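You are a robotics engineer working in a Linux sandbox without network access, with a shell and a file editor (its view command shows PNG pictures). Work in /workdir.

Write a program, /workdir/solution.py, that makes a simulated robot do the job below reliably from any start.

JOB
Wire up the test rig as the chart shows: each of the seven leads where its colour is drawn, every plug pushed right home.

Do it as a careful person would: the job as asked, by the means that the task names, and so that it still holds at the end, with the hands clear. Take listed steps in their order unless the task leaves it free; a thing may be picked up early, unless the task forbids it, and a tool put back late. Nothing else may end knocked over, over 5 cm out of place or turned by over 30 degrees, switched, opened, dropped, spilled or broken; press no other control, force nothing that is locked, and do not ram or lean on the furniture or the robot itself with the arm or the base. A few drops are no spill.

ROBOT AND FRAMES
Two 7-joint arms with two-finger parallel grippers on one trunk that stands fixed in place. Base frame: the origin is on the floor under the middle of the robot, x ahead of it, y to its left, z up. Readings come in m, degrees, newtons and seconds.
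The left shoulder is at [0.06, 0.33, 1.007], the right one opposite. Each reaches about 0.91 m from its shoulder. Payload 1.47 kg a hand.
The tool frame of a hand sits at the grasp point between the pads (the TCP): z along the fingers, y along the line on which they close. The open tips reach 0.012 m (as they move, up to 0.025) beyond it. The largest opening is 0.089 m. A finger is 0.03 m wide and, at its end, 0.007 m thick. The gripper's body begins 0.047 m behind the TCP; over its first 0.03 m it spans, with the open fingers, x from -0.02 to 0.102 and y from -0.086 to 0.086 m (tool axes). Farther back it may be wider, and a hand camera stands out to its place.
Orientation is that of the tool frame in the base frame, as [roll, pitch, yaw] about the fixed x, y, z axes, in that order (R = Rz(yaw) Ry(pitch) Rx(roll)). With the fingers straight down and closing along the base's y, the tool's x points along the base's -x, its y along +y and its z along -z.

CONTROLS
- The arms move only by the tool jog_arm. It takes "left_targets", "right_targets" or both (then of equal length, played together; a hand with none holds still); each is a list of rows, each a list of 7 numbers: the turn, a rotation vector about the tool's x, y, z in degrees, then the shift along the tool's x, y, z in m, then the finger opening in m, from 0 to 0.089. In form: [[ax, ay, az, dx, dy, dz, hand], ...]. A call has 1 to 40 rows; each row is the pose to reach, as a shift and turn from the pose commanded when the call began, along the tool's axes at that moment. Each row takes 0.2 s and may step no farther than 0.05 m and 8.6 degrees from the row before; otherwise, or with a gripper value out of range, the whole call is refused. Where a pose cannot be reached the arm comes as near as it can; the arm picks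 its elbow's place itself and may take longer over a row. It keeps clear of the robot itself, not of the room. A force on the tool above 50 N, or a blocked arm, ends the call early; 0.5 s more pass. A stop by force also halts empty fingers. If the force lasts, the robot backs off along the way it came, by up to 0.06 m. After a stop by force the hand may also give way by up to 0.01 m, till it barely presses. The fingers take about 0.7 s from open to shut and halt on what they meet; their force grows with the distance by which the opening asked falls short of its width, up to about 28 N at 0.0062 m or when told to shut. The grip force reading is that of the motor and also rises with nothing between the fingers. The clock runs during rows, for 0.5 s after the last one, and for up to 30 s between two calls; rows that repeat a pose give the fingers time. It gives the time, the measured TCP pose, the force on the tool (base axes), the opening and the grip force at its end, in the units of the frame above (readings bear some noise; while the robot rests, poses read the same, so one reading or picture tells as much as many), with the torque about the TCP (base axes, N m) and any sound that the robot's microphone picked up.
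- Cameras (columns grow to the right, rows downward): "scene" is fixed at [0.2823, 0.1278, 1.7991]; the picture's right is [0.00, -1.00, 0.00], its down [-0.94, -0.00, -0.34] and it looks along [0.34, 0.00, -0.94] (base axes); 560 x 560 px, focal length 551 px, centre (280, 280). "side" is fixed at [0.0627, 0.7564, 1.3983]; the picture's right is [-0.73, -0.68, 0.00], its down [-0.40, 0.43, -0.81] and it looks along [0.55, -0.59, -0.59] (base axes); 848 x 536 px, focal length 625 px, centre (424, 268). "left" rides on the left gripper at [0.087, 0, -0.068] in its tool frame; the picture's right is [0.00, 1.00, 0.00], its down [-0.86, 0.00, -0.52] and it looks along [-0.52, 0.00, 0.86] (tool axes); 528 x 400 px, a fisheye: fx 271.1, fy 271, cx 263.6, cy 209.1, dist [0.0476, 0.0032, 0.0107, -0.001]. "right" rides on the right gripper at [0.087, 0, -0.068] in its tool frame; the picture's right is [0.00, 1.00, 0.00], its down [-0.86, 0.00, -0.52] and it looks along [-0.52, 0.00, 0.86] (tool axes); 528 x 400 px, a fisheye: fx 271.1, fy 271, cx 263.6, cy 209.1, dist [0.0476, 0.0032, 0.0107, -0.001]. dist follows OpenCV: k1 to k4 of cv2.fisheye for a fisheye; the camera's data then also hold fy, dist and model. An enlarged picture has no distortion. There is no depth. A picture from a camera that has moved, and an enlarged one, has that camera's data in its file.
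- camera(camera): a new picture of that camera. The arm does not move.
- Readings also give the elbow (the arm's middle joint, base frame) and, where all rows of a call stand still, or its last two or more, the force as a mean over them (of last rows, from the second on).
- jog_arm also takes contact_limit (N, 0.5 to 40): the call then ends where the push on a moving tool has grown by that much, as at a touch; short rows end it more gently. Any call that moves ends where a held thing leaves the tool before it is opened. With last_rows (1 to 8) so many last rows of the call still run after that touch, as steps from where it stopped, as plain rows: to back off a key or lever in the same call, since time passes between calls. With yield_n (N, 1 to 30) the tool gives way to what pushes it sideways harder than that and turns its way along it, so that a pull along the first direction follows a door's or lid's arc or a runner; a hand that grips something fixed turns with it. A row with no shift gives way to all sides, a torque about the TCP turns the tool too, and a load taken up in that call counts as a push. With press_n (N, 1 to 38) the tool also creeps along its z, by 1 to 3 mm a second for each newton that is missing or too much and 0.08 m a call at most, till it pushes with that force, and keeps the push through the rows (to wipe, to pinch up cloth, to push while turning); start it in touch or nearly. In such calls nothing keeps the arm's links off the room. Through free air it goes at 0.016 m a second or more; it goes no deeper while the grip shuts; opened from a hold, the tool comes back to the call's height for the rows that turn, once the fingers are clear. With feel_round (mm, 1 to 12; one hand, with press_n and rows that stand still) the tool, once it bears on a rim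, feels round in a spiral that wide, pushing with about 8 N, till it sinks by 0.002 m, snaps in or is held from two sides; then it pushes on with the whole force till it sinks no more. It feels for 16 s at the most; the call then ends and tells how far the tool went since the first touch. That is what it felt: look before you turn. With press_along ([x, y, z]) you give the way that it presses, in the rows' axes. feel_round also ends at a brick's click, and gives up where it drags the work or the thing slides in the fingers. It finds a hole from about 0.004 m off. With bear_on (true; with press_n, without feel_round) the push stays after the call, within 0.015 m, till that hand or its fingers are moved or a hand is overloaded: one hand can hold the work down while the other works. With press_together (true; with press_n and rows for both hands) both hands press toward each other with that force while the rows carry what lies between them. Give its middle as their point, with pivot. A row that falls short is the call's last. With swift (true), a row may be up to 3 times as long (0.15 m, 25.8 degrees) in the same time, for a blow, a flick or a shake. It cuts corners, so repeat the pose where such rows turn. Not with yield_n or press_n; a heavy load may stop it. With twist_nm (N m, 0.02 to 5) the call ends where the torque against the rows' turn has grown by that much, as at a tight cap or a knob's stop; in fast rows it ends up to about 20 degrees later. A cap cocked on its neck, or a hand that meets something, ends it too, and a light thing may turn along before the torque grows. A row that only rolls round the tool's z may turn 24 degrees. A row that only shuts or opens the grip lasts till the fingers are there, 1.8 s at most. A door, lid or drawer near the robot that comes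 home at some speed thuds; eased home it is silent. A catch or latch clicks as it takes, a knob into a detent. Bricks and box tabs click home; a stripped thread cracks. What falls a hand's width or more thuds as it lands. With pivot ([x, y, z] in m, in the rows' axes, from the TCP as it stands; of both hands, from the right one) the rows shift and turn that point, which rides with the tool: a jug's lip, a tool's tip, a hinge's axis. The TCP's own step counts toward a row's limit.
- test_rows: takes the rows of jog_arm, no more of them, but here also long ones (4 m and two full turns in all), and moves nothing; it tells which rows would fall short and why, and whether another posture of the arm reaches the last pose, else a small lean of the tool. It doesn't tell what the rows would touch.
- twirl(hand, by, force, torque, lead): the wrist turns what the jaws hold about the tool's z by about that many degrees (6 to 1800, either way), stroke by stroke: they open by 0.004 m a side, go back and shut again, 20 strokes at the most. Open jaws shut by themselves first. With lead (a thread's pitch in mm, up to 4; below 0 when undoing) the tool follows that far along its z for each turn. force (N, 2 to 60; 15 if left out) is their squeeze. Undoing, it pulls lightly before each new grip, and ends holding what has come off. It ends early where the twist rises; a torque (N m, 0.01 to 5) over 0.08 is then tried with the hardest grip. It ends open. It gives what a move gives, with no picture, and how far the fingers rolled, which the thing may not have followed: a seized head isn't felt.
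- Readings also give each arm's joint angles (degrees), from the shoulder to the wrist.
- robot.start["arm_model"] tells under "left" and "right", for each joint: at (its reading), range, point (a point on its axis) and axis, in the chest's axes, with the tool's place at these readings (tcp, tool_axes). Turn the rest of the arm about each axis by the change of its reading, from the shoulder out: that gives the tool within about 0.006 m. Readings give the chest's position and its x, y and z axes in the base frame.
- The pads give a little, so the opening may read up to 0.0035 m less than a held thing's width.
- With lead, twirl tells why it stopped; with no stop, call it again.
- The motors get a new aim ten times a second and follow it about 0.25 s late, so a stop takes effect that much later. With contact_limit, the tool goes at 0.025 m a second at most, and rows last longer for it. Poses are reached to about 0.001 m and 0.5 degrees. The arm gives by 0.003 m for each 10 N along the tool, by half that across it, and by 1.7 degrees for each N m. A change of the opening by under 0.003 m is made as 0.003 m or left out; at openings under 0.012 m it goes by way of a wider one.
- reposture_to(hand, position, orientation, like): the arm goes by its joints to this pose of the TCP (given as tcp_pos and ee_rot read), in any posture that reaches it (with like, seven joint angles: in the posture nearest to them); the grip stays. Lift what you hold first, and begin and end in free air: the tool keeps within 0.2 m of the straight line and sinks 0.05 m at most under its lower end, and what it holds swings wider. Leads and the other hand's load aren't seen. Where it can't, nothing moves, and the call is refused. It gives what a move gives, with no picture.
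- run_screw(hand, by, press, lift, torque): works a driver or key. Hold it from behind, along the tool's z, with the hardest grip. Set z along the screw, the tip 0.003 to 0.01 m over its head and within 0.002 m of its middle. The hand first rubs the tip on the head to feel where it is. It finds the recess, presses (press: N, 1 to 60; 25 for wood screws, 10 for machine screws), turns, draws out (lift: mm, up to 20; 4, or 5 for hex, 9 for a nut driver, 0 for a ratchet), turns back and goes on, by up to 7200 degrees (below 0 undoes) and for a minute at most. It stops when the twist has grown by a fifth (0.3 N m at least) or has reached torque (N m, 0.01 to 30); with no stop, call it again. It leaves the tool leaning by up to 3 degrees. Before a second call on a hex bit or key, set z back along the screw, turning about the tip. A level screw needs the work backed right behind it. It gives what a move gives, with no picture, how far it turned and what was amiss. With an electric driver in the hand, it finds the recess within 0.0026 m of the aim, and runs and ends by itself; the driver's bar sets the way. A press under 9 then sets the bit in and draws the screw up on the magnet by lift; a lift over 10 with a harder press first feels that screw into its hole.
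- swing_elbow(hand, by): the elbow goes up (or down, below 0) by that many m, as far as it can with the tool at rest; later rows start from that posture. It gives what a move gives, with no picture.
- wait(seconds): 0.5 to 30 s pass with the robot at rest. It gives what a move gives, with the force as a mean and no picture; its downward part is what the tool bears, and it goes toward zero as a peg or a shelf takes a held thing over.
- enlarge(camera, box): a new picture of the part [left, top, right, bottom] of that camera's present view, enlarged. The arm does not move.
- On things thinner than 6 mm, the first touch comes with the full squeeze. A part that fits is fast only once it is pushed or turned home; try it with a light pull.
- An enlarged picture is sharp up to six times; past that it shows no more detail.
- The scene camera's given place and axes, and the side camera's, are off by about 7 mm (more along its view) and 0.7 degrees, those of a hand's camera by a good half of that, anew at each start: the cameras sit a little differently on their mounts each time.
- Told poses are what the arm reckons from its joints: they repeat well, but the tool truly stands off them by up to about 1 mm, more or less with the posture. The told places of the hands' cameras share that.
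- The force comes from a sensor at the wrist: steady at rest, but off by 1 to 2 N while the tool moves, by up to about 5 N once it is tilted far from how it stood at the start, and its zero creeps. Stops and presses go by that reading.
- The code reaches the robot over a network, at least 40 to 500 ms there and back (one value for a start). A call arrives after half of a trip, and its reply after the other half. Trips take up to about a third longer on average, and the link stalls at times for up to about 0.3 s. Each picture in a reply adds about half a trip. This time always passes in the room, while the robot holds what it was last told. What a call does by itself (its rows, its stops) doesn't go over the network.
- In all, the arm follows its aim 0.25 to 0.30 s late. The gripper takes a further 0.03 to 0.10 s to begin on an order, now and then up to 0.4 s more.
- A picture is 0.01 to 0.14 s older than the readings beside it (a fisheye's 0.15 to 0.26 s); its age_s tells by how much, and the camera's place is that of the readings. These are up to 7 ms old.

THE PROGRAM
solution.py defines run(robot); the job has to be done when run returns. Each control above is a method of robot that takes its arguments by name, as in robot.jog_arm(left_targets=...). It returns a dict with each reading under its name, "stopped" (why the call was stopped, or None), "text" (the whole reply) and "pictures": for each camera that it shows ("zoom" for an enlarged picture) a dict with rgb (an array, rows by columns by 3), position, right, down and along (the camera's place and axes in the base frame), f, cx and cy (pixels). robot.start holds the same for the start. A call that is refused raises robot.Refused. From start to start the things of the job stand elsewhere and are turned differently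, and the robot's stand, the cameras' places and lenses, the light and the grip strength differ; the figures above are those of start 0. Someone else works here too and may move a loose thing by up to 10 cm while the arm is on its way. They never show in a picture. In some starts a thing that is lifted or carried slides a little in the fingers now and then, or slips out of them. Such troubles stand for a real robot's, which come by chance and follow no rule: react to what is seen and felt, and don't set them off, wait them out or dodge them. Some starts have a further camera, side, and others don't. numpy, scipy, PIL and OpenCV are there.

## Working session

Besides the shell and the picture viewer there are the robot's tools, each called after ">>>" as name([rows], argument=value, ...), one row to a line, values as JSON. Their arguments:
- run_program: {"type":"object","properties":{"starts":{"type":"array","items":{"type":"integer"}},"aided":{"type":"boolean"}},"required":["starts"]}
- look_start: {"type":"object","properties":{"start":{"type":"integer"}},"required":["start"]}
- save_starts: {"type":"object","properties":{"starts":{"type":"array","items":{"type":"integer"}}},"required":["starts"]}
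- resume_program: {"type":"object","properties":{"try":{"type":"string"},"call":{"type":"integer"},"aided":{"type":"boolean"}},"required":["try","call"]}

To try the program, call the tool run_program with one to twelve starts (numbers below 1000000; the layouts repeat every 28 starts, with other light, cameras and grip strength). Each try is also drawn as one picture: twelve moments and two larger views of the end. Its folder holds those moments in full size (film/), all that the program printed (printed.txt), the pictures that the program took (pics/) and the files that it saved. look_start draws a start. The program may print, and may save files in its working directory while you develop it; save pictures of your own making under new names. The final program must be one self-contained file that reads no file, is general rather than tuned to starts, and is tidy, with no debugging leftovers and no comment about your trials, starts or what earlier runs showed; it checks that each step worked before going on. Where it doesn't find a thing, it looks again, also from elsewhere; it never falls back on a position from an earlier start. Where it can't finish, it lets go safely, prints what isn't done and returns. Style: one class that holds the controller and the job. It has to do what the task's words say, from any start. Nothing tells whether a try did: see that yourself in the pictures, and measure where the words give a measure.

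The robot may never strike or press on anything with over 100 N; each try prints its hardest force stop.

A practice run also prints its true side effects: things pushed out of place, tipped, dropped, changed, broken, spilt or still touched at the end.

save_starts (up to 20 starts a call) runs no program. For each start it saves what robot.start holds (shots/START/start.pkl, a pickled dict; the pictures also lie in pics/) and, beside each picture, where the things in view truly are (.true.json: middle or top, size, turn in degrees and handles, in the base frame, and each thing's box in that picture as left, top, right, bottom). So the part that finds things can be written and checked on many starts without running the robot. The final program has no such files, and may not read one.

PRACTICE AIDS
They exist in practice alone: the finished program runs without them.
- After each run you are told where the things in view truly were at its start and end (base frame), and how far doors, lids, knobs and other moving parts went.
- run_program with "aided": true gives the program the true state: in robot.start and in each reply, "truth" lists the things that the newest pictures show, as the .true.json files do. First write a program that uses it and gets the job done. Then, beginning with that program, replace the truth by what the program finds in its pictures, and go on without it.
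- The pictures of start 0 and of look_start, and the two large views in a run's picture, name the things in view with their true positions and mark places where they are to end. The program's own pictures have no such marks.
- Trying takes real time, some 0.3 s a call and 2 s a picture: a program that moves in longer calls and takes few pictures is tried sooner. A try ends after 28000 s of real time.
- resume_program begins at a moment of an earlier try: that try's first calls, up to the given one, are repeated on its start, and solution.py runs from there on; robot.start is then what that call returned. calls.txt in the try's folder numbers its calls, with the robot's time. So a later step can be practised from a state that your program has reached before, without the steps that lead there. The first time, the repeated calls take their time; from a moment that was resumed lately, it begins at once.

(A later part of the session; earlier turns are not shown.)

```bash
cd /workdir; sed -n '/RIG/,$p' runs/012_start0/log.txt | cut -c1-250 | head -50; grep -A3 "push_in.*touch" runs/012_start2/log.txt | cut -c1-400 | head -12
```

```text
RIG [0.5679 0.181  0.7519] -0.12514088298336995 {'left': array([-0.0033, -0.0017,  0.0021, -0.0004, -0.0021,  0.0014]), 'right': array([ 0.0015,  0.0038, -0.0014, -0.0009,  0.006 , -0.0028])}
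== black supply - call 25 real 83
  27 t=61.2 aim l [64.0 261.7 211.4 | 39.9 -17.7 0.0] F=[-0.1, -0.2, -0.1] gap=88.8 q=[-42, 48, 55, 57, -26, 104, -137]
  pic 8 find_plug
  detect [([-29.0, 129.0, 0.0], 0, 'banana', 0.95), ([187.0, 74.0, 0.0], 180, 'banana', 0.89), ([-28.0, 95.0, 0.0], 0, 'banana', 0.84), ([-50.0, 73.0, 0.0], 0, 'banana', 0.74), ([144.0, 75.0, 0.0], 350, 'banana', 0.67)]
  30 t=65.8 aim l [32.6 129.0 80.1 | -0.0 -17.8 0.1] F=[-0.3, -0.2, 0.2] gap=88.8 q=[-39, 49, 59, 86, -36, 87, -155]
  pic 9 look_closely
  detect [([-29.0, 129.0, 0.0], 0, 'banana', 1.13), ([-28.0, 94.5, 0.0], 3, 'banana', 0.95), ([25.0, 94.5, 0.0], 177, 'banana', 0.63), ([-3.5, 127.5, 0.0], 174, 'banana', 0.61), ([-3.0, 96.5, 0.0], 192, 'banana', 0.6)]
  plan [-0.016  0.129  0.     0.    -8.     0.   ] [-0.087  0.145  0.     0.    -8.     0.   ] [ -0.093   0.145   0.      0.    -57.      0.   ] 0
  33 t=70.5 take l [-17.0 128.7 21.8 | 0.0 -8.2 -0.1] F=[-0.1, -0.3, -0.1] gap=21.6 q=[-54, 41, 63, 115, -41, 61, -149]
  34 t=72.3 touch_down<pinch l [-15.5 129.7 5.3 | 0.0 -8.2 -0.1] F=[-0.1, 0.0, 0.1] gap=21.6 q=[-52, 43, 61, 114, -43, 60, -148]
  35 t=74.6 touch_down<pinch l [-15.5 128.8 -1.3 | 0.1 -7.7 0.4] F=[-0.3, 0.2, 0.4] gap=21.6 q=[-52, 43, 60, 115, -44, 58, -148] stopped in row 7 (left hand): the force on the tool changed by as much as was asked; the commanded pose now lies on the r
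  36 t=75.8 pinch<take l [-15.7 128.7 -0.6 | 0.0 -8.2 -0.1] F=[-0.2, 0.0, 0.4] gap=21.6 q=[-52, 44, 60, 114, -44, 59, -148]
  37 t=77.2 fingers<pinch l [-15.7 128.7 -0.6 | 0.0 -8.2 -0.1] F=[-0.3, -0.1, 0.2] gap=12.0 q=[-52, 44, 60, 114, -44, 59, -148]
  38 t=79.5 grip_plug<connect l [-86.9 145.4 9.4 | 0.0 -7.8 -0.1] F=[0.3, -0.2, 0.2] gap=12.0 q=[-68, 33, 70, 132, -40, 52, -150]
  39 t=80.7 touch_down<grip_plug l [-87.8 144.7 5.2 | 0.1 -8.3 0.4] F=[-0.2, -0.1, 0.3] gap=12.0 q=[-67, 34, 68, 131, -41, 53, -149]
  40 t=82.8 touch_down<grip_plug l [-86.7 144.9 -0.3 | 0.0 -7.8 -0.1] F=[-0.4, -0.2, 0.4] gap=12.0 q=[-66, 34, 67, 132, -42, 51, -149] stopped in row 7 (left hand): the force on the tool changed by as much as was asked; the commanded pose now lies on
  41 t=84.1 grip_plug<connect l [-86.7 145.0 0.7 | 0.0 -7.7 -0.1] F=[-0.2, -0.2, 0.2] gap=12.0 q=[-66, 34, 68, 132, -42, 51, -149]
  42 t=85.5 fingers<grip_plug l [-86.7 145.0 0.7 | 0.0 -7.7 -0.1] F=[-0.3, -0.3, 0.3] gap=16.8 q=[-66, 34, 68, 132, -42, 51, -149]
  43 t=88.2 grip_plug<connect l [-93.5 145.1 1.5 | 0.2 -57.4 0.1] F=[-0.6, -0.8, 0.4] gap=16.8 q=[-26, 68, 46, 68, -28, 116, -158]
  44 t=89.4 touch_down<pinch l [-92.9 145.0 5.5 | 0.2 -56.9 0.1] F=[-0.6, -0.8, 0.4] gap=16.8 q=[-27, 67, 46, 69, -27, 116, -158]
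  45 t=91.6 touch_down<pinch l [-92.7 144.8 -2.0 | -0.5 -56.9 0.1] F=[-0.6, -0.9, 2.8] gap=17.2 q=[-26, 68, 46, 69, -28, 116, -159]
  46 t=92.9 pinch<grip_plug l [-92.7 144.8 -2.0 | 0.1 -56.9 0.0] F=[-0.4, -1.1, 0.7] gap=17.2 q=[-26, 68, 46, 69, -28, 116, -158]
  47 t=94.4 fingers<pinch l [-92.7 144.8 -1.9 | 0.1 -56.9 0.0] F=[-0.1, -0.8, 0.2] gap=12.0 q=[-26, 68, 46, 69, -28, 116, -158]
  pic 10 held
  49 t=100.1 push_in<connect l [106.1 11.7 128.9 | 0.1 32.8 0.0] F=[-0.1, 0.0, 0.4] gap=12.0 q=[-34, 24, 49, 118, -65, 24, -116]
  pic 11 hover
  51 t=102.0 push_in<connect l [105.3 10.7 113.1 | -0.2 32.8 0.0] F=[-0.4, -0.1, 0.1] gap=12.0 q=[-32, 26, 46, 118, -69, 23, -113]
  52 t=106.7 push_in<connect l [105.0 11.5 86.5 | 0.2 35.7 0.1] F=[2.1, 0.3, 0.3] gap=12.0 q=[-26, 28, 39, 118, -84, 20, -99] the left tool went since the first touch: [-0.0015, -0.0001, -0.012] heard: snap stopped in row 3 (left hand): it sank and b
  53 t=108.1 fingers<push_in l [104.8 11.5 86.6 | 0.2 35.7 0.1] F=[0.5, 0.3, 1.0] gap=18.9 q=[-26, 28, 39, 118, -84, 20, -99]
  54 t=110.3 push_in<connect l [55.1 11.3 174.7 | 0.2 35.7 0.1] F=[0.4, 0.6, -0.1] gap=18.9 q=[-41, 4, 54, 132, -46, 15, -126]
== black jig - call 54 real 189
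  56 t=114.7 aim l [63.7 261.9 210.1 | 40.0 -18.0 -0.3] F=[0.3, -0.5, 0.2] gap=88.8 q=[-37, 44, 43, 57, -17, 102, -141]
  pic 12 find_plug
  detect [([36.0, 76.0, 0.0], 190, 'banana', 0.81), ([187.0, 74.0, 0.0], 180, 'banana', 0.81), ([-50.0, 74.0, 0.0], 0, 'banana', 0.74), ([10.0, 74.0, 0.0], 170, 'banana', 0.72), ([135.0, 75.0, 0.0], 20, 'banana', 0.7)]
  59 t=118.9 aim l [65.7 129.3 79.4 | 60.0 -17.9 0.4] F=[-0.2, -0.4, 0.2] gap=88.8 q=[-35, 41, 42, 88, -11, 69, -113]
  pic 13 look_closely
  detect [([-19.0, 78.5, 0.0], 352, 'banana', 0.91), ([64.0, 70.0, 12.0], 169, 'banana', 0.73), ([11.0, 73.0, 0.0], 172, 'banana', 0.71), ([90.0, 71.0, 0.0], 178, 'banana', 0.63), ([37.0, 76.0, 0.0], 184, 'banana', 0.57)]
  62 t=123.8 aim l [205.7 73.1 114.8 | 0.1 4.0 -0.2] F=[0.0, -0.1, 0.1] gap=88.8 q=[-14, 56, 42, 55, -36, 75, -160]
  pic 14 look_closely
  detect [([133.0, 73.5, 0.0], 357, 'banana', 0.77), ([186.5, 74.0, 0.0], 186, 'banana', 0.76), ([158.5, 74.5, 0.0], 354, 'banana', 0.63), ([175.0, 89.0, 0.0], 201, 'banana', 0.57)]
  REFUSED jog_arm ['fingers', 'put_back'] 0.0988 is not a number from 0 to 0.089
Traceback (most recent call last):
  File "solution.py", line 812, in connect
    self.grip_plug(hand, colour, kinds, socket, anchor)
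    ~~~~~~~~~~~~~~^^^^^^^^^^^^^^^^^^^^^^^^^^^^^^^^^^^^^
  File "solution.py", line 755, in grip_plug
    grip, put, slant, yaw = self.plan_shift(hand, plug, socket, anchor)
                            ~~~~~~~~~~~~~~~^^^^^^^^^^^^^^^^^^^^^^^^^^^^
  File "solution.py", line 875, in plan_shift
  55 t=104.7 push_in<connect l [104.2 10.8 96.9 | 0.5 34.9 -0.1] F=[0.7, -0.3, 0.3] gap=12.0 q=[-31, 38, 48, 108, -81, 28, -108] the left tool went since the first touch: [-0.0015, -0.0003, -0.0087] stopped in row 3 (left hand): it sank and bears again, or is held from two sides; the commanded pose is now the measured one
--
  87 t=173.2 push_in<connect l [104.6 10.0 95.9 | 0.6 34.5 1.2] F=[0.9, -0.2, -0.1] gap=12.0 q=[-30, 38, 48, 107, -80, 30, -109] the left tool went since the first touch: [-0.0024, -0.0022, -0.0101] stopped in row 3 (left hand): it sank and bears again, or is held from two sides; the commanded pose is now the measured one
  88 t=178.3 put_back<connect l [-59.7 134.8 28.8 | 44.9 -44.7 0.0] F=[2.2, -1.4, -0.3] gap=12.0 q=[-44, 61, 52, 78, -12, 91, -129]
  89 t=180.3 touch_down<put_back l [-60.7 135.9 9.9 | 44.9 -45.2 -0.1] F=[2.3, -1.8, -0.3] gap=12.0 q=[-44, 63, 51, 78, -13, 90, -130] stopped in row 6 (left hand): the force on the tool changed by as much as was asked; the commanded pose now lies on the row's line, as far along as th
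  90 t=181.8 fingers<put_back l [-60.5 135.7 10.0 | 44.8 -45.2 -0.1] F=[2.6, -1.7, -0.2] gap=24.8 q=[-44, 63, 51, 78, -13, 90, -130]
--
  162 t=304.3 push_in<connect l [104.3 45.8 102.5 | 0.0 34.8 -0.4] F=[-0.8, -0.8, 1.1] gap=12.0 q=[-41, 40, 55, 110, -83, 30, -112] the left tool went since the first touch: [-0.0022, -0.0002, -0.01] stopped in row 3 (left hand): it sank and bears again, or is held from two sides; the commanded pose is now the measured one
  163 t=309.5 put_back<connect l [-59.6 134.4 29.3 | 45.2 -44.9 -0.1] F=[2.1, -1.8, -0.2] gap=12.0 q=[-47, 65, 57, 78, -17, 92, -126]
```

View /workdir/runs/012_start0/film.png

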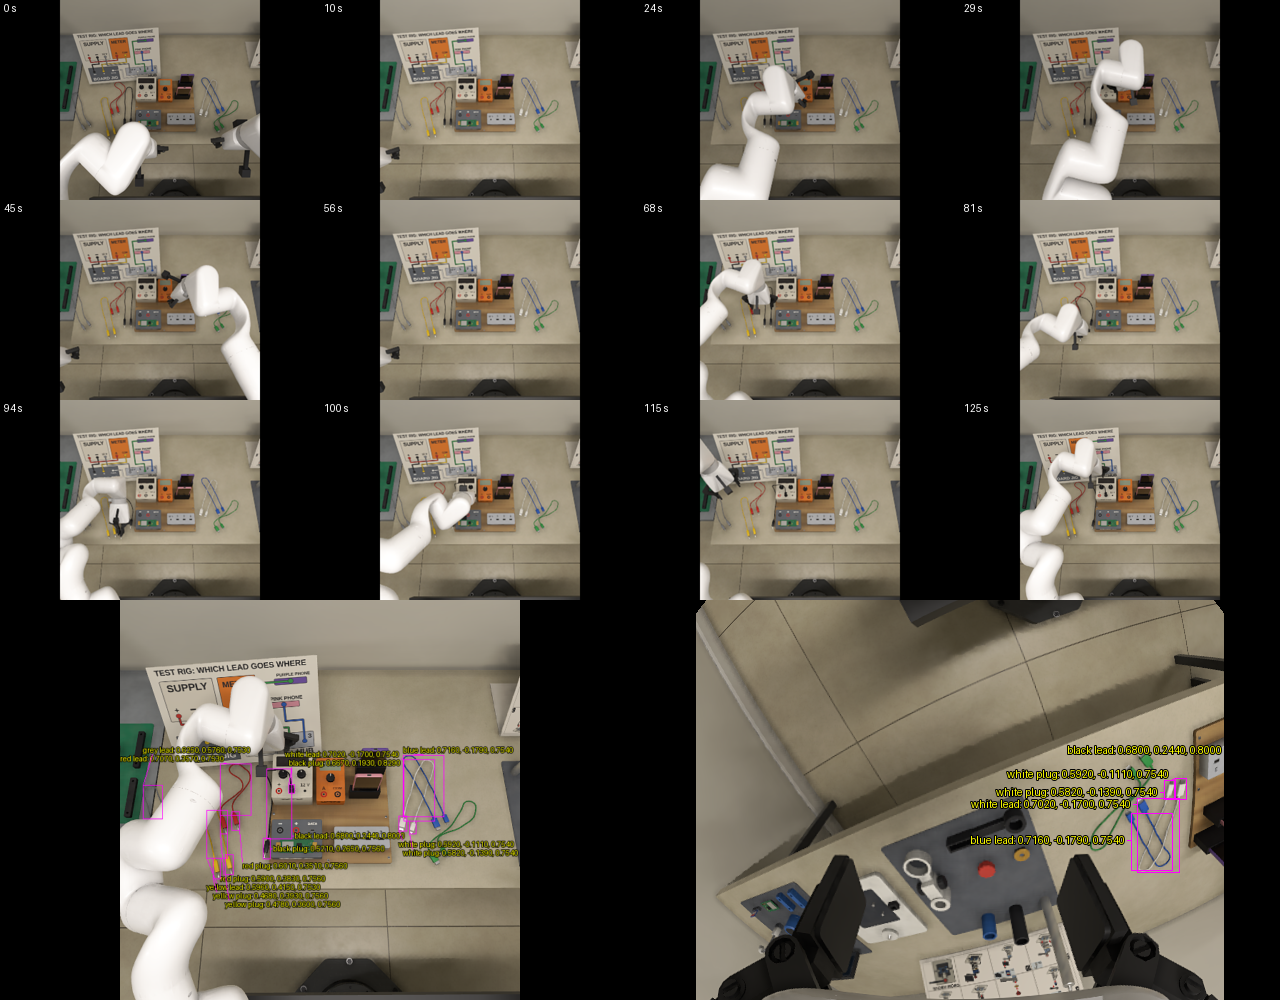

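```bash
cd /workdir; ls; ls runs | tail -20; wc -l dev/*.py; cat dev/main.py
```

```text
dev
pics
runs
shots
solution.py
start0
tmp
003_start0
004_start0
005_start0
006_start0
007_start0
008_start0
009_start0
010_start1
010_start2
010_start3
010_start4
011_start1
012_start0
012_start1
012_start2
012_start4
  127 dev/base.py
   56 dev/dbg.py
   22 dev/e1.py
   34 dev/e2.py
   16 dev/e3.py
   23 dev/e4.py
   41 dev/e5.py
   13 dev/e6.py
   12 dev/e7.py
  834 dev/main.py
 1178 total
"""Wires up the test rig: each plug is found, gripped at a slant and pushed home in its socket.

Everything is planned in the rig's frame: its origin lies on the table under the jig's + socket,
x points away from the robot, y to its left and z up. A pose of a hand is [x, y, z, yaw, lean,
roll] in m and degrees. Its point is the heel, the corner of the fingertips that faces away from
the hand's camera. At yaw 0 the camera is on the robot's side, and a positive lean tips the
fingers away from the robot. A lying plug has the yaw of the hand that would grip it.
"""
from itertools import product

import cv2
import numpy as np
from scipy import ndimage
from scipy.optimize import least_squares
from scipy.spatial.transform import Rotation

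# The chart: colour, the hand that does it, and the sockets in the order in which they are filled.
LEADS = [
    ("black", "left", ("supply -", "jig -")),
    ("red", "left", ("supply +", "meter A")),
    ("yellow", "left", ("jig +", "meter COM")),
    ("grey", "left", ("supply 12V", "hub 12V")),
    ("green", "right", ("hub 2", "purple phone")),
    ("blue", "right", ("hub 3", "pink phone")),
    ("white", "right", ("hub 1", "jig DATA")),
]
# Faces that carry sockets: x from, x to, y from, y to, height, colour.
FACES = {
    "jig": (-0.072, 0.030, -0.069, 0.065, 0.037, (95, 98, 108)),
    "hub": (-0.050, 0.010, -0.249, -0.102, 0.0355, (165, 168, 176)),
    "supply": (0.083, 0.212, -0.045, 0.065, 0.0708, (190, 187, 175)),
    "meter": (0.083, 0.212, -0.136, -0.054, 0.0448, (195, 105, 35)),
    "pink": (0.107, 0.116, -0.221, -0.156, 0.1495, (200, 130, 150)),
    "purple": (0.180, 0.189, -0.241, -0.176, 0.1497, (100, 65, 150)),
}
# Sockets: face, x, y, kind of plug.
SOCKETS = {
    "jig -": ("jig", 0.0, 0.0432, "banana"),
    "jig +": ("jig", 0.0, 0.0, "banana"),
    "jig DATA": ("jig", 0.0, -0.0442, "C"),
    "hub 12V": ("hub", -0.0238, -0.1224, "barrel"),
    "hub 1": ("hub", -0.0238, -0.1586, "A"),
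    "hub 2": ("hub", -0.0238, -0.1936, "A"),
    "hub 3": ("hub", -0.0238, -0.2288, "A"),
    "supply +": ("supply", 0.1005, 0.0463, "banana"),
    "supply -": ("supply", 0.1005, 0.0111, "banana"),
    "supply 12V": ("supply", 0.1005, -0.0240, "barrel"),
    "meter A": ("meter", 0.1005, -0.0752, "banana"),
    "meter COM": ("meter", 0.1005, -0.1134, "banana"),
    "pink phone": ("pink", 0.1116, -0.1885, "C"),
    "purple phone": ("purple", 0.1848, -0.2085, "C"),
}
RED_RINGS = ("jig +", "supply +", "meter A")
# The table, and the rest of the rig (board, circuit, knobs, phone stands), as x, x, y, y, height.
TABLE = (-0.149, 0.5, -0.9, 0.408, 0.0)
FITTINGS = [
    (-0.082, 0.218, -0.260, 0.070, 0.012),
    (-0.064, -0.024, -0.058, 0.056, 0.045),
    (0.135, 0.167, -0.030, 0.052, 0.090),
    (0.135, 0.165, -0.110, -0.080, 0.060),
    (0.097, 0.126, -0.228, -0.149, 0.052),
    (0.170, 0.199, -0.248, -0.169, 0.052),
]
# The room that belongs to the neighbouring work places.
NEIGHBOURS = [
    (-0.11, 0.5, -0.9, -0.607, 0.05),
    (0.13, 0.5, -0.9, -0.607, 0.28),
    (-0.02, 0.5, 0.42, 0.7, 0.04),
]
# Plugs: width, thickness and length of the body, length and width of the metal tip, and how far
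# behind the body's front the heel grips.
PLUGS = {
    "banana": (0.012, 0.012, 0.032, 0.016, 0.004, 0.023),
    "barrel": (0.012, 0.012, 0.028, 0.010, 0.0055, 0.021),
    "A": (0.017, 0.009, 0.027, 0.008, 0.012, 0.020),
    "C": (0.013, 0.008, 0.024, 0.006, 0.0085, 0.019),
}
# Colours against the table's, as logarithms: brightness, red over green, blue over green.
SHADES = {
    "red": (-0.58, 1.12, 0.0),
    "yellow": (-0.19, 0.12, -1.21),
    "green": (-0.58, -0.84, -0.49),
    "blue": (-0.50, -0.57, 0.75),
    "black": (-1.04, -0.03, 0.11),
    "grey": (-0.12, -0.04, 0.13),
    "white": (0.37, -0.04, 0.10),
}
SIDE = {"left": 1, "right": -1}
TABLE_HEIGHT = 0.75
CELL = 0.002
OPEN = 0.089
SLANT = 33.0  # between a gripped plug and the fingers
HEEL = np.array([-0.015, 0.0, 0.025])  # in the tool frame
CAMERA = np.array([0.087, 0.0, -0.068])
CAMERA_AXES = np.array([[0.0, 1.0, 0.0], [-0.856, 0.0, -0.517], [-0.517, 0.0, 0.856]])
UP = np.array([0.0, 0.0, 1.0])


def heading(yaw):
    """Where the tip of a lying plug points, and the direction across it."""
    cos, sin = np.cos(np.radians(yaw)), np.sin(np.radians(yaw))
    return np.array([-cos, -sin, 0.0]), np.array([-sin, cos, 0.0])


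def attitude(pose):
    turn = Rotation.from_euler("ZXY", [pose[3], pose[5], -pose[4]], degrees=True)
    return turn.as_matrix() * [-1, 1, -1]


def raised(pose, by):
    return pose + np.array([0, 0, by, 0, 0, 0])


def wrapped(angle):
    return (angle + 180) % 360 - 180


def mesh(x0, x1, y0, y1, step):
    xs = x0 + step * np.arange(round((x1 - x0) / step) + 1)
    ys = y0 + step * np.arange(round((y1 - y0) / step) + 1)
    return np.meshgrid(xs, ys, indexing="ij")


def points(x, y, z):
    return np.stack(np.broadcast_arrays(x, y, z), -1)


def project(picture, where):
    """Pixels at which a picture shows points."""
    seen = (np.asarray(where) - picture["position"]) @ picture["axes"].T
    if picture.get("model") == "fisheye":
        radius = np.maximum(np.hypot(seen[..., 0], seen[..., 1]), 1e-9)
        angle = np.arctan2(radius, seen[..., 2])
        scale = angle * np.polyval([*picture["dist"][::-1], 1], angle ** 2) / radius
    else:
        scale = 1 / np.maximum(seen[..., 2], 1e-6)
    focal = picture["f"], picture.get("fy", picture["f"])
    return seen[..., :2] * scale[..., None] * focal + (picture["cx"], picture["cy"])


def sample(picture, where):
    """A picture's colours at a grid of points; black where it does not show them."""
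    pixels = np.clip(project(picture, where), -9, 9999).astype(np.float32)
    return cv2.remap(picture["rgb"], pixels, None, cv2.INTER_LINEAR).astype(np.float32)


def shades(rgb):
    """Brightness, red over green and blue over green, as logarithms."""
    logs = np.log(rgb + 6)
    return points(logs.mean(-1), logs[..., 0] - logs[..., 1], logs[..., 2] - logs[..., 1])


def ramp(value, low, high):
    return np.clip((value - low) / (high - low), 0, 1)


class Wiring:
    """The controller of both arms, and the job."""

    def __init__(self, robot):
        self.robot = robot
        self.state = dict(robot.start)
        self.lens = {hand: robot.start["pictures"][hand] for hand in SIDE}
        self.joints = {hand: np.array(robot.start["arm_model"][hand]["point"]) for hand in SIDE}
        self.origin, self.axes = np.array([0.55, 0.13, TABLE_HEIGHT]), np.eye(3)
        self.mount = {hand: np.zeros(6) for hand in SIDE}
        self.gap = {hand: OPEN for hand in SIDE}
        self.yaw = {hand: 0.0 for hand in SIDE}
        self.sockets = {name: np.array([x, y, FACES[face][4]])
                        for name, (face, x, y, _) in SOCKETS.items()}
        self.filled = set()
        self.stages = {}
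        self.map_room()

    # ---------------------------------------------------------------- the room

    def map_room(self):
        """Height maps of what a plug can lie on, and of what a hand has to stay above."""
        x, y = self.cells = mesh(-0.4, 0.5, -0.9, 0.7, CELL)

        def heights(boxes):
            return np.max([np.where((x >= x0) & (x <= x1) & (y >= y0) & (y <= y1), top, -0.5)
                           for x0, x1, y0, y1, top, *_ in boxes], axis=0)

        self.ground = heights([TABLE, *FITTINGS, *FACES.values()])
        chart = np.where((y > -0.2) & (x > 0.195), np.minimum((x - 0.195) * 1.8, 0.27), -0.5)
        solid = np.max([self.ground, heights(NEIGHBOURS), chart], axis=0)
        self.solid = ndimage.maximum_filter(solid, 5)

    def height(self, table, x, y):
        rows = np.clip(np.rint((x + 0.4) / CELL).astype(int), 0, table.shape[0] - 1)
        columns = np.clip(np.rint((y + 0.9) / CELL).astype(int), 0, table.shape[1] - 1)
        return table[rows, columns]

    def obstacles(self):
        """The height map with the plugs that stand in the rig."""
        x, y = self.cells
        table = self.solid.copy()
        for name in self.filled:
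            place = self.sockets[name]
            near = np.hypot(x - place[0], y - place[1]) < 0.011
            table[near] = np.maximum(table[near], place[2] + 0.045)
        return table

    @staticmethod
    def outline(gap):
        """Points on the hand, from its heel along the tool's axes."""
        half = gap / 2
        boxes = [(-0.015, 0.015, half, half + 0.007, -0.045, 0.025),
                 (-0.010, 0.010, half + 0.007, half + 0.014, -0.045, 0.017),
                 (-0.010, 0.010, 0.03, 0.053 + 0.75 * half, -0.065, -0.028),
                 (-0.030, 0.030, 0.0, 0.054, -0.100, -0.047),
                 (-0.038, 0.038, 0.0, 0.054, -0.160, -0.100),
                 (-0.058, -0.030, 0.0, 0.020, -0.122, -0.080),
                 (0.074, 0.102, 0.0, 0.014, -0.095, -0.061),
                 (-0.050, 0.050, 0.0, 0.050, -0.290, -0.170)]
        cloud = []
        for box in boxes:
            axes = [np.linspace(a, b, 2 + int((b - a) / 0.014)) for a, b in zip(box[::2], box[1::2])]
            cloud += [p for p in product(*axes) if any(v in (a[0], a[-1]) for v, a in zip(p, axes))]
        cloud = np.array(cloud)
        return np.vstack([cloud, cloud * [1, -1, 1]]) - HEEL

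    def clearance(self, pose, outline, table):
        """How far the hand stays above a height map."""
        x, y, z = (outline @ attitude(pose).T + pose[:3]).T
        return (z - self.height(table, x, y)).min()

    # ---------------------------------------------------------------- moving

    def call(self, name, **arguments):
        reply = getattr(self.robot, name)(**arguments)
        self.state.update(reply)
        return reply

    def tool(self, pose):
        """The TCP and the tool's axes in the base frame."""
        axes = self.axes @ attitude(pose)
        return self.origin + self.axes @ pose[:3] - axes @ HEEL, axes

    def pose(self, hand):
        """The pose that a hand reports."""
        axes = Rotation.from_euler("xyz", self.state[hand + "_ee_rot"], degrees=True).as_matrix()
        heel = (np.array(self.state[hand + "_tcp_pos"]) + axes @ HEEL - self.origin) @ self.axes
        turn = Rotation.from_matrix(self.axes.T @ axes * [-1, 1, -1])
        yaw, roll, pitch = turn.as_euler("ZXY", degrees=True)
        return np.array([*heel, self.yaw[hand] + wrapped(yaw - self.yaw[hand]), -pitch, roll])

    def steps(self, hand, way, step, turn):
        poses = [self.pose(hand)]
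        for pose in way:
            change = pose - poses[-1]
            count = max(np.linalg.norm(change[:3]) / step, np.linalg.norm(change[3:]) / turn, 1)
            poses += list(np.linspace(poses[-1], pose, int(np.ceil(count - 1e-6)) + 1)[1:])
        return poses[1:]

    def rows(self, hand, poses):
        place, axes = self.tool(self.pose(hand))
        rows = []
        for pose in poses:
            there, turned = self.tool(pose)
            turn = Rotation.from_matrix(axes.T @ turned).as_rotvec(degrees=True)
            rows.append([float(v) for v in (*turn, *(there - place) @ axes, self.gap[hand])])
        return {hand + "_targets": rows}

    def move(self, hand, *way, gap=None, step=0.04, **options):
        """Moves through poses; returns why it stopped short, or None."""
        if gap is not None:
            self.gap[hand] = gap
        poses = self.steps(hand, way, step, 7.0)
        while poses:
            part, poses = poses[:24], poses[24:]
            reply = self.call("jog_arm", **self.rows(hand, part + part[-1:]), **options)
            self.yaw[hand] = part[-1][3]
            if reply["stopped"]:
                return reply["stopped"]
        return None

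    def go(self, hand, *way, **options):
        """A move through free air, which has to arrive."""
        stopped = self.move(hand, *way, **options)
        miss = self.pose(hand) - way[-1]
        if stopped or np.linalg.norm(miss[:3]) > 0.004 or np.linalg.norm(miss[3:]) > 3:
            raise RuntimeError(f"the {hand} hand did not arrive ({stopped or 'out of reach'})")

    def fingers(self, hand, gap):
        """Opens or shuts the fingers where they are; returns the opening reached."""
        self.gap[hand] = gap
        self.call("jog_arm", **{hand + "_targets": [[0, 0, 0, 0, 0, 0, gap]] * 2})
        return self.state[hand + "_finger_gap"]

    def in_reach(self, hand, pose, spare=0.025):
        """A quick guess whether the arm is long enough and its wrist turns far enough."""
        shoulder, _, _, elbow, wrist, _, flange = self.joints[hand]
        upper, fore = np.linalg.norm(elbow - shoulder), np.linalg.norm(wrist - elbow)
        offset = np.linalg.norm((flange - wrist)[:2])
        place, axes = self.tool(pose)
        way = place - 0.247 * axes[:, 2] - shoulder - self.state["chest position"]
        along = way @ axes[:, 2]
        span = np.hypot(along, np.linalg.norm(way - along * axes[:, 2]) - offset)
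        if not 0.2 < span < upper + fore - spare:
            return False
        swing = np.degrees(np.arccos((fore ** 2 + span ** 2 - upper ** 2) / (2 * fore * span)))
        turn = SIDE[hand] * (pose[3] - np.degrees(np.arctan2(way[1], way[0])))
        return 10 - 0.7 * swing < turn < 300

    def can_follow(self, hand, way):
        """Asks the robot whether the arm can follow these poses from where it is."""
        poses = self.steps(hand, way, 0.25, 40.0)[:40]
        try:
            reply = self.robot.test_rows(**self.rows(hand, poses))
        except self.robot.Refused:
            return False
        return "fall short" not in reply["text"]

    def route(self, start, end, gap, margin=0.06):
        """Poses that lead from one pose to another, high enough over what lies between."""
        table, outline = self.obstacles(), self.outline(gap)
        level = np.linspace(raised(start, -start[2]), raised(end, -end[2]), 15)
        needed = margin - min(self.clearance(pose, outline, table) for pose in level)
        return [raised(pose, max(needed - pose[2], 0)) for pose in (start, end)] + [end]

    def travel(self, hand, end, gap=None, margin=0.06):
        gap = self.gap[hand] if gap is None else gap
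        way = self.route(self.pose(hand), end, max(gap, self.gap[hand]), margin)
        if self.pose(hand)[2] < 0.05 and gap != self.gap[hand]:
            self.go(hand, way.pop(0))
        self.go(hand, *way, gap=gap)

    def rest_pose(self, hand):
        place = (np.array([0.33, 0.47 * SIDE[hand], 1.05]) - self.origin) @ self.axes
        return np.array([*place, 25 * SIDE[hand], 0, 0])

    def reposture(self, hand, pose):
< truncated lines 370-608 >
...ell = np.unravel_index(best.argmax(), best.shape)
            kind, yaw = choices[choice[cell]]
            place = np.array([x[cell], y[cell], max(self.height(self.ground, x[cell], y[cell]), 0)])
            plugs.append(dict(place=place, yaw=yaw, kind=kind, score=best[cell]))
            along, across = (abs((points(x, y, 0) - place) @ way) for way in heading(yaw))
            best[(along < 0.025) & (across < 0.012)] = -np.inf
        return [plug for plug in plugs
                if all(np.linalg.norm((plug["place"] - self.sockets[name])[:2]) > 0.025
                       for name in self.filled)]

    def find_plug(self, hand, colour, kinds, wanted):
        """Searches the hand's side of the table, then looks at the likeliest plugs from close by."""
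        side = SIDE[hand]
        middle = np.array([0.02, -0.095 + 0.32 * side, 0])
        for shift, yaw in (((0, 0), 10), ((0.05, -0.12), 60), ((0, -0.28), 30), ((0.08, 0.06), 100)):
            target = middle + [shift[0], shift[1] * side, 0]
            if not self.aim(hand, target, 0.33, [side * (yaw + more) for more in (0, 30, 60)]):
                continue
            x, y = mesh(-0.16, 0.28, target[1] - 0.25, target[1] + 0.25, 0.001)
            maps = self.colour_maps(self.placed(self.photograph(hand)), x, y, 0.001)
            plugs = self.detect(maps[colour], x, y, 0.001, kinds, range(0, 360, 10))
            plugs.sort(key=lambda plug: 0.3 * (plug["place"][2] > 0.02) - plug["score"]
                       - 0.2 * (plug["kind"] == wanted))
            for guess in plugs[:3]:
                plug = self.look_closely(hand, colour, kinds, guess)
                if plug and plug["kind"] == wanted:
                    plug["wide"] = x, y, maps
                    plug["others"] = [other for other in plugs if other["score"] > 0.7 and
                                      np.linalg.norm(other["place"] - plug["place"]) > 0.015]
                    return plug
        raise RuntimeError(f"no loose {colour} plug was found")

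    def look_closely(self, hand, colour, kinds, guess):
        """The exact place of a plug from a close picture, or None if it is not there."""
        side = SIDE[hand]
        yaw = side * ((side * guess["yaw"] + 20) % 180 - 20)
        if not self.aim(hand, guess["place"], 0.2, [yaw + side * more for more in (0, 25, 50, 80, 110)]):
            return None
        picture = self.placed(self.photograph(hand, guess["place"], 0.075))
        gx, gy, _ = guess["place"]
        x, y = mesh(gx - 0.07, gx + 0.07, gy - 0.07, gy + 0.07, 0.0005)
        maps = self.colour_maps(picture, x, y, 0.0005)
        yaws = [guess["yaw"] + flip + more for flip in (0, 180) for more in range(-21, 22, 3)]
        for plug in self.detect(maps[colour], x, y, 0.0005, kinds, yaws):
            if plug["score"] > 0.6 and np.linalg.norm(plug["place"] - guess["place"]) < 0.016:
                return dict(plug, colour=colour, close=(x, y, maps))
        return None

    @staticmethod
    def clutter(view, place, yaw, kind, own, own_weight):
        """How much of the room that the fingers need round a lying plug is taken by leads."""
        x, y, maps = view
        width, _, length, tip, _, _ = PLUGS[kind]
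        along, across = mesh(-length / 2 - 0.025, length / 2 + tip, -width / 2 - 0.011,
                             width / 2 + 0.011, 0.002)
        forward, sideways = heading(yaw)
        spots = place + along[..., None] * forward + across[..., None] * sideways
        step = x[1, 0] - x[0, 0]
        rows = np.clip(np.rint((spots[..., 0] - x[0, 0]) / step).astype(int), 0, x.shape[0] - 1)
        columns = np.clip(np.rint((spots[..., 1] - y[0, 0]) / step).astype(int), 0, x.shape[1] - 1)
        taken = [like[rows, columns] * (own_weight * (abs(across) > width / 2 + 0.002)
                                        if colour == own else 1) for colour, like in maps.items()]
        return ramp(np.max(taken, axis=0), 0.3, 0.8).mean()

    # ---------------------------------------------------------------- gripping

    @staticmethod
    def slant_pose(place, yaw, kind):
        """The pose in which a lying plug is gripped for pushing it in."""
        _, _, length, _, _, behind = PLUGS[kind]
        return np.array([*place + (length / 2 - behind) * heading(yaw)[0], yaw, SLANT - 90, 0])

    def socket_pose(self, name, yaw=0.0):
        """The pose in which the tip of a gripped plug touches the mouth of a socket."""
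        _, thickness, _, tip, _, behind = PLUGS[SOCKETS[name][3]]
        heel = self.sockets[name] + (tip + behind) * UP - (thickness / 2 - 0.0005) * heading(yaw)[0]
        return np.array([*heel, yaw, SLANT, 0])

    def free_stages(self, hand, kind):
        """All the places and yaws on the table at which the hand can grip a plug at a slant."""
        if (hand, kind) not in self.stages:
            side, outline = SIDE[hand], self.outline(PLUGS[kind][0] + 0.01)
            found = self.stages[hand, kind] = []
            for x, y, yaw in product(np.arange(-0.124, 0.05, 0.012), np.arange(0.09, 0.42, 0.015),
                                     range(-15, 106, 15)):
                place, yaw = np.array([x, -0.095 + side * y, 0]), side * yaw
                pose = self.slant_pose(place, yaw, kind)
                around = [place + along * heading(yaw)[0] + across * heading(yaw)[1]
                          for along in (-0.035, 0, 0.04) for across in (-0.015, 0.015)]
                if (self.in_reach(hand, pose) and self.in_reach(hand, raised(pose, 0.06))
                        and not self.height(self.ground, *np.transpose(around)[:2]).any()
                        and self.clearance(raised(pose, 0.002), outline, self.solid) > 0):
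                    found.append((place, yaw))
        return self.stages[hand, kind]

    def steep_grips(self, hand, plug):
        """Poses in which the hand can take a plug from above, best first, with their costs."""
        side, table = SIDE[hand], self.obstacles()
        gap = PLUGS[plug["kind"]][0] + 0.01
        outline, grips = self.outline(gap), []
        for flip, lean, roll, shift in product((0, 180), (-20, -8, 8, 20, 32), (0, -12, 12, -22, 22),
                                               (0, 0.007, -0.007)):
            yaw = side * ((side * plug["yaw"] + flip + 70) % 360 - 70)
            ahead = {-20: 0.007, -8: 0.013, 8: 0.017, 20: 0.021, 32: 0.022}[lean]
            place = plug["place"] + shift * heading(plug["yaw"])[0] - ahead * heading(yaw)[0]
            pose = np.array([*place, yaw, lean, roll])
            pose[2] -= (outline @ attitude(pose)[2]).min()
            if (self.in_reach(hand, pose) and self.in_reach(hand, raised(pose, 0.06))
                    and self.clearance(raised(pose, 0.002), outline, table) > 0):
                cost = flip / 120 + abs(lean + 12) / 80 + abs(roll) / 8 + abs(shift) * 70
                grips.append((cost, pose))
        return sorted(grips, key=lambda grip: grip[0])

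    def plan_shift(self, hand, plug, socket, anchor):
        """Chooses a grip from above, and a free place on the table to bring the plug to."""
        kind, options = plug["kind"], []
        for place, yaw in self.free_stages(hand, kind):
            turn = wrapped(yaw - plug["yaw"])
            way = place - plug["place"]
            cost = (abs(turn) / 90 + np.linalg.norm(way) * 4 + max(-way @ heading(yaw)[0], 0) * 8
                    + 25 * self.clutter(plug["wide"], place, yaw, kind, plug["colour"], 0.3)
                    + 0.4 * ramp(place[0], -0.105, -0.125)
                    + sum(2 * ramp(np.linalg.norm(other["place"] - place), 0.07, 0.04)
                          for other in plug["others"]))
            tail = place - 0.05 * heading(yaw)[0]
            cost += 15 * max(np.linalg.norm(tail - self.sockets[anchor or socket]) - 0.24, 0)
            options.append((cost, place, yaw, turn))
        options.sort(key=lambda option: option[0])
        table, outline = self.obstacles(), self.outline(PLUGS[kind][0] + 0.01)
        plans = []
        for (cost, grip), (more, place, yaw, turn) in product(self.steep_grips(hand, plug)[:12],
                                                              options[:40]):
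            spin = Rotation.from_euler("z", turn, degrees=True)
            put = np.array([*place + spin.apply(grip[:3] - plug["place"]), grip[3] + turn, *grip[4:]])
            slant = self.slant_pose(place, yaw, kind)
            if (self.in_reach(hand, put) and self.clearance(raised(put, 0.002), outline, table) > 0
                    and self.clearance(raised(slant, 0.002), outline, table) > 0):
                caged = abs(put[3] - yaw) < 1 and grip[5] == 0
                plans.append((cost + more + (not caged), grip, put, slant if caged else None, yaw))
        plans.sort(key=lambda plan: plan[0])
        above = raised(self.socket_pose(socket), 0.05)
        for _, grip, put, slant, yaw in plans[:6] + plans[6::12]:
            way = [raised(grip, 0.06), grip, raised(grip, 0.04), raised(put, 0.04), put]
            if slant is not None:
                way += [slant, *self.route(slant, above, 0.02)]
            if self.can_follow(hand, way):
                return grip, put, slant, yaw
        raise RuntimeError(f"the {plug['colour']} plug cannot be reached")

    def take(self, hand, pose, kind):
        """Comes down over a plug and shuts the fingers on it; returns the pose of the grip."""
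        width = PLUGS[kind][0]
        self.travel(hand, raised(pose, 0.022), width + 0.01, margin=0.03)
        return self.pinch(hand, pose)

    def pinch(self, hand, pose):
        met = self.touch_down(hand, pose)
        if met > 0.006:
            raise RuntimeError("something lies under the fingers")
        pose = raised(pose, met + 0.0008)
        self.move(hand, pose)
        if self.fingers(hand, 0) < 0.0025:
            raise RuntimeError("the fingers shut on nothing")
        return pose

    def grip_plug(self, hand, colour, kinds, socket, anchor):
        """Ends with the plug for a socket gripped at a slant; first moves it if it lies badly."""
        kind = SOCKETS[socket][3]
        width = PLUGS[kind][0]
        above = raised(self.socket_pose(socket), 0.05)
        for _ in range(4):
            plug = self.find_plug(hand, colour, kinds, kind)
            side = SIDE[hand]
            slant = self.slant_pose(plug["place"], side * ((side * plug["yaw"] + 70) % 360 - 70), kind)
            if (plug["place"][2] == 0 and plug["score"] > 0.8 and self.in_reach(hand, slant)
                    and self.clutter(plug["close"], plug["place"], slant[3], kind, colour, 1) < 0.02
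                    and self.clearance(raised(slant, 0.002), self.outline(width + 0.01),
                                       self.obstacles()) > 0
                    and self.can_follow(hand, [raised(slant, 0.06), slant,
                                               *self.route(slant, above, 0.02)])):
                self.take(hand, slant, kind)
            else:
                grip, put, slant, yaw = self.plan_shift(hand, plug, socket, anchor)
                held = self.take(hand, grip, kind)
                lead_in = put - [*0.03 * heading(yaw)[0], 0, 0, 0]
                self.go(hand, *self.route(held, raised(lead_in, 0.02), width, 0.025),
                        raised(put, 0.01), step=0.03)
                self.touch_down(hand, put)
                put = raised(put, self.pose(hand)[2] - put[2] + 0.001)
                self.move(hand, put)
                self.fingers(hand, width + 0.005)
                if slant is None:
                    self.fingers(hand, width + 0.012)
                    self.go(hand, raised(put, 0.05))
                    continue
                upright = [np.array([*put[:2], 0.0015, put[3], 0, 0])] if put[4] > 0 else []
                self.go(hand, *upright, raised(slant, 0.002))
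                self.pinch(hand, slant)
            if abs(self.state[hand + "_finger_gap"] - width) < 0.0018:
                return
            self.fingers(hand, width + 0.012)
            self.go(hand, raised(self.pose(hand), 0.05))
        raise RuntimeError(f"the {colour} plug could not be gripped")

    # ---------------------------------------------------------------- plugging in

    def push_in(self, hand, socket):
        """Carries the gripped plug to its socket and pushes it home."""
        width, _, _, tip, _, _ = PLUGS[SOCKETS[socket][3]]
        mouth = self.socket_pose(socket)
        self.go(hand, *self.route(self.pose(hand), raised(mouth, 0.02), width, 0.075), step=0.03)
        self.go(hand, raised(mouth, 0.004), step=0.01)
        down = attitude(self.pose(hand)).T @ -UP
        reply = self.call("jog_arm", **{hand + "_targets": [[0, 0, 0, 0, 0, 0, 0]] * 3},
                          press_n=20, press_along=down.tolist(), feel_round=4)
        if "snap" not in reply["text"]:
            raise RuntimeError(f"the plug did not go into {socket}")
        self.filled.add(socket)
        self.fingers(hand, width + 0.007)
        pose = self.pose(hand)
        away = pose - [*0.035 * attitude(pose)[:, 2], 0, 0, 0]
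        self.go(hand, away, away + [*0.03 * heading(pose[3])[0] + 0.06 * UP, 0, 0, 0], step=0.02)

    def put_back(self, hand):
        """Lays whatever the hand holds on the table beside the rig, and lets go."""
        pose = self.pose(hand)
        if self.gap[hand] == 0 and self.state[hand + "_finger_gap"] > 0.002 and pose[2] > 0.02:
            side = SIDE[hand]
            put = np.array([-0.06, -0.095 + 0.23 * side, 0, 45 * side, -45, 0])
            self.move(hand, *self.route(pose, raised(put, 0.03), 0.02), step=0.03)
            self.touch_down(hand, put)
        self.fingers(hand, max(self.state[hand + "_finger_gap"], 0.015) + 0.01)
        self.move(hand, raised(self.pose(hand), 0.06))

    def connect(self, hand, colour, sockets, socket):
        kinds = sorted({SOCKETS[name][3] for name in sockets if name not in self.filled})
        anchor = next((name for name in sockets if name in self.filled), None)
        for _ in range(3):
            try:
                self.grip_plug(hand, colour, kinds, socket, anchor)
                self.push_in(hand, socket)
                return
            except (RuntimeError, self.robot.Refused) as trouble:
                print(f"{colour} to {socket}: {trouble}")
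                if socket in self.filled:
                    return
                self.put_back(hand)

    def run(self):
        self.survey()
        for hand in SIDE:
            for colour, owner, sockets in LEADS:
                for socket in sockets:
                    if owner == hand:
                        self.connect(hand, colour, sockets, socket)
            self.travel(hand, self.rest_pose(hand))
        missing = [name for name in SOCKETS if name not in self.filled]
        print("Not plugged in: " + ", ".join(missing) if missing else "All leads are plugged in.")


def run(robot):
    Wiring(robot).run()
```

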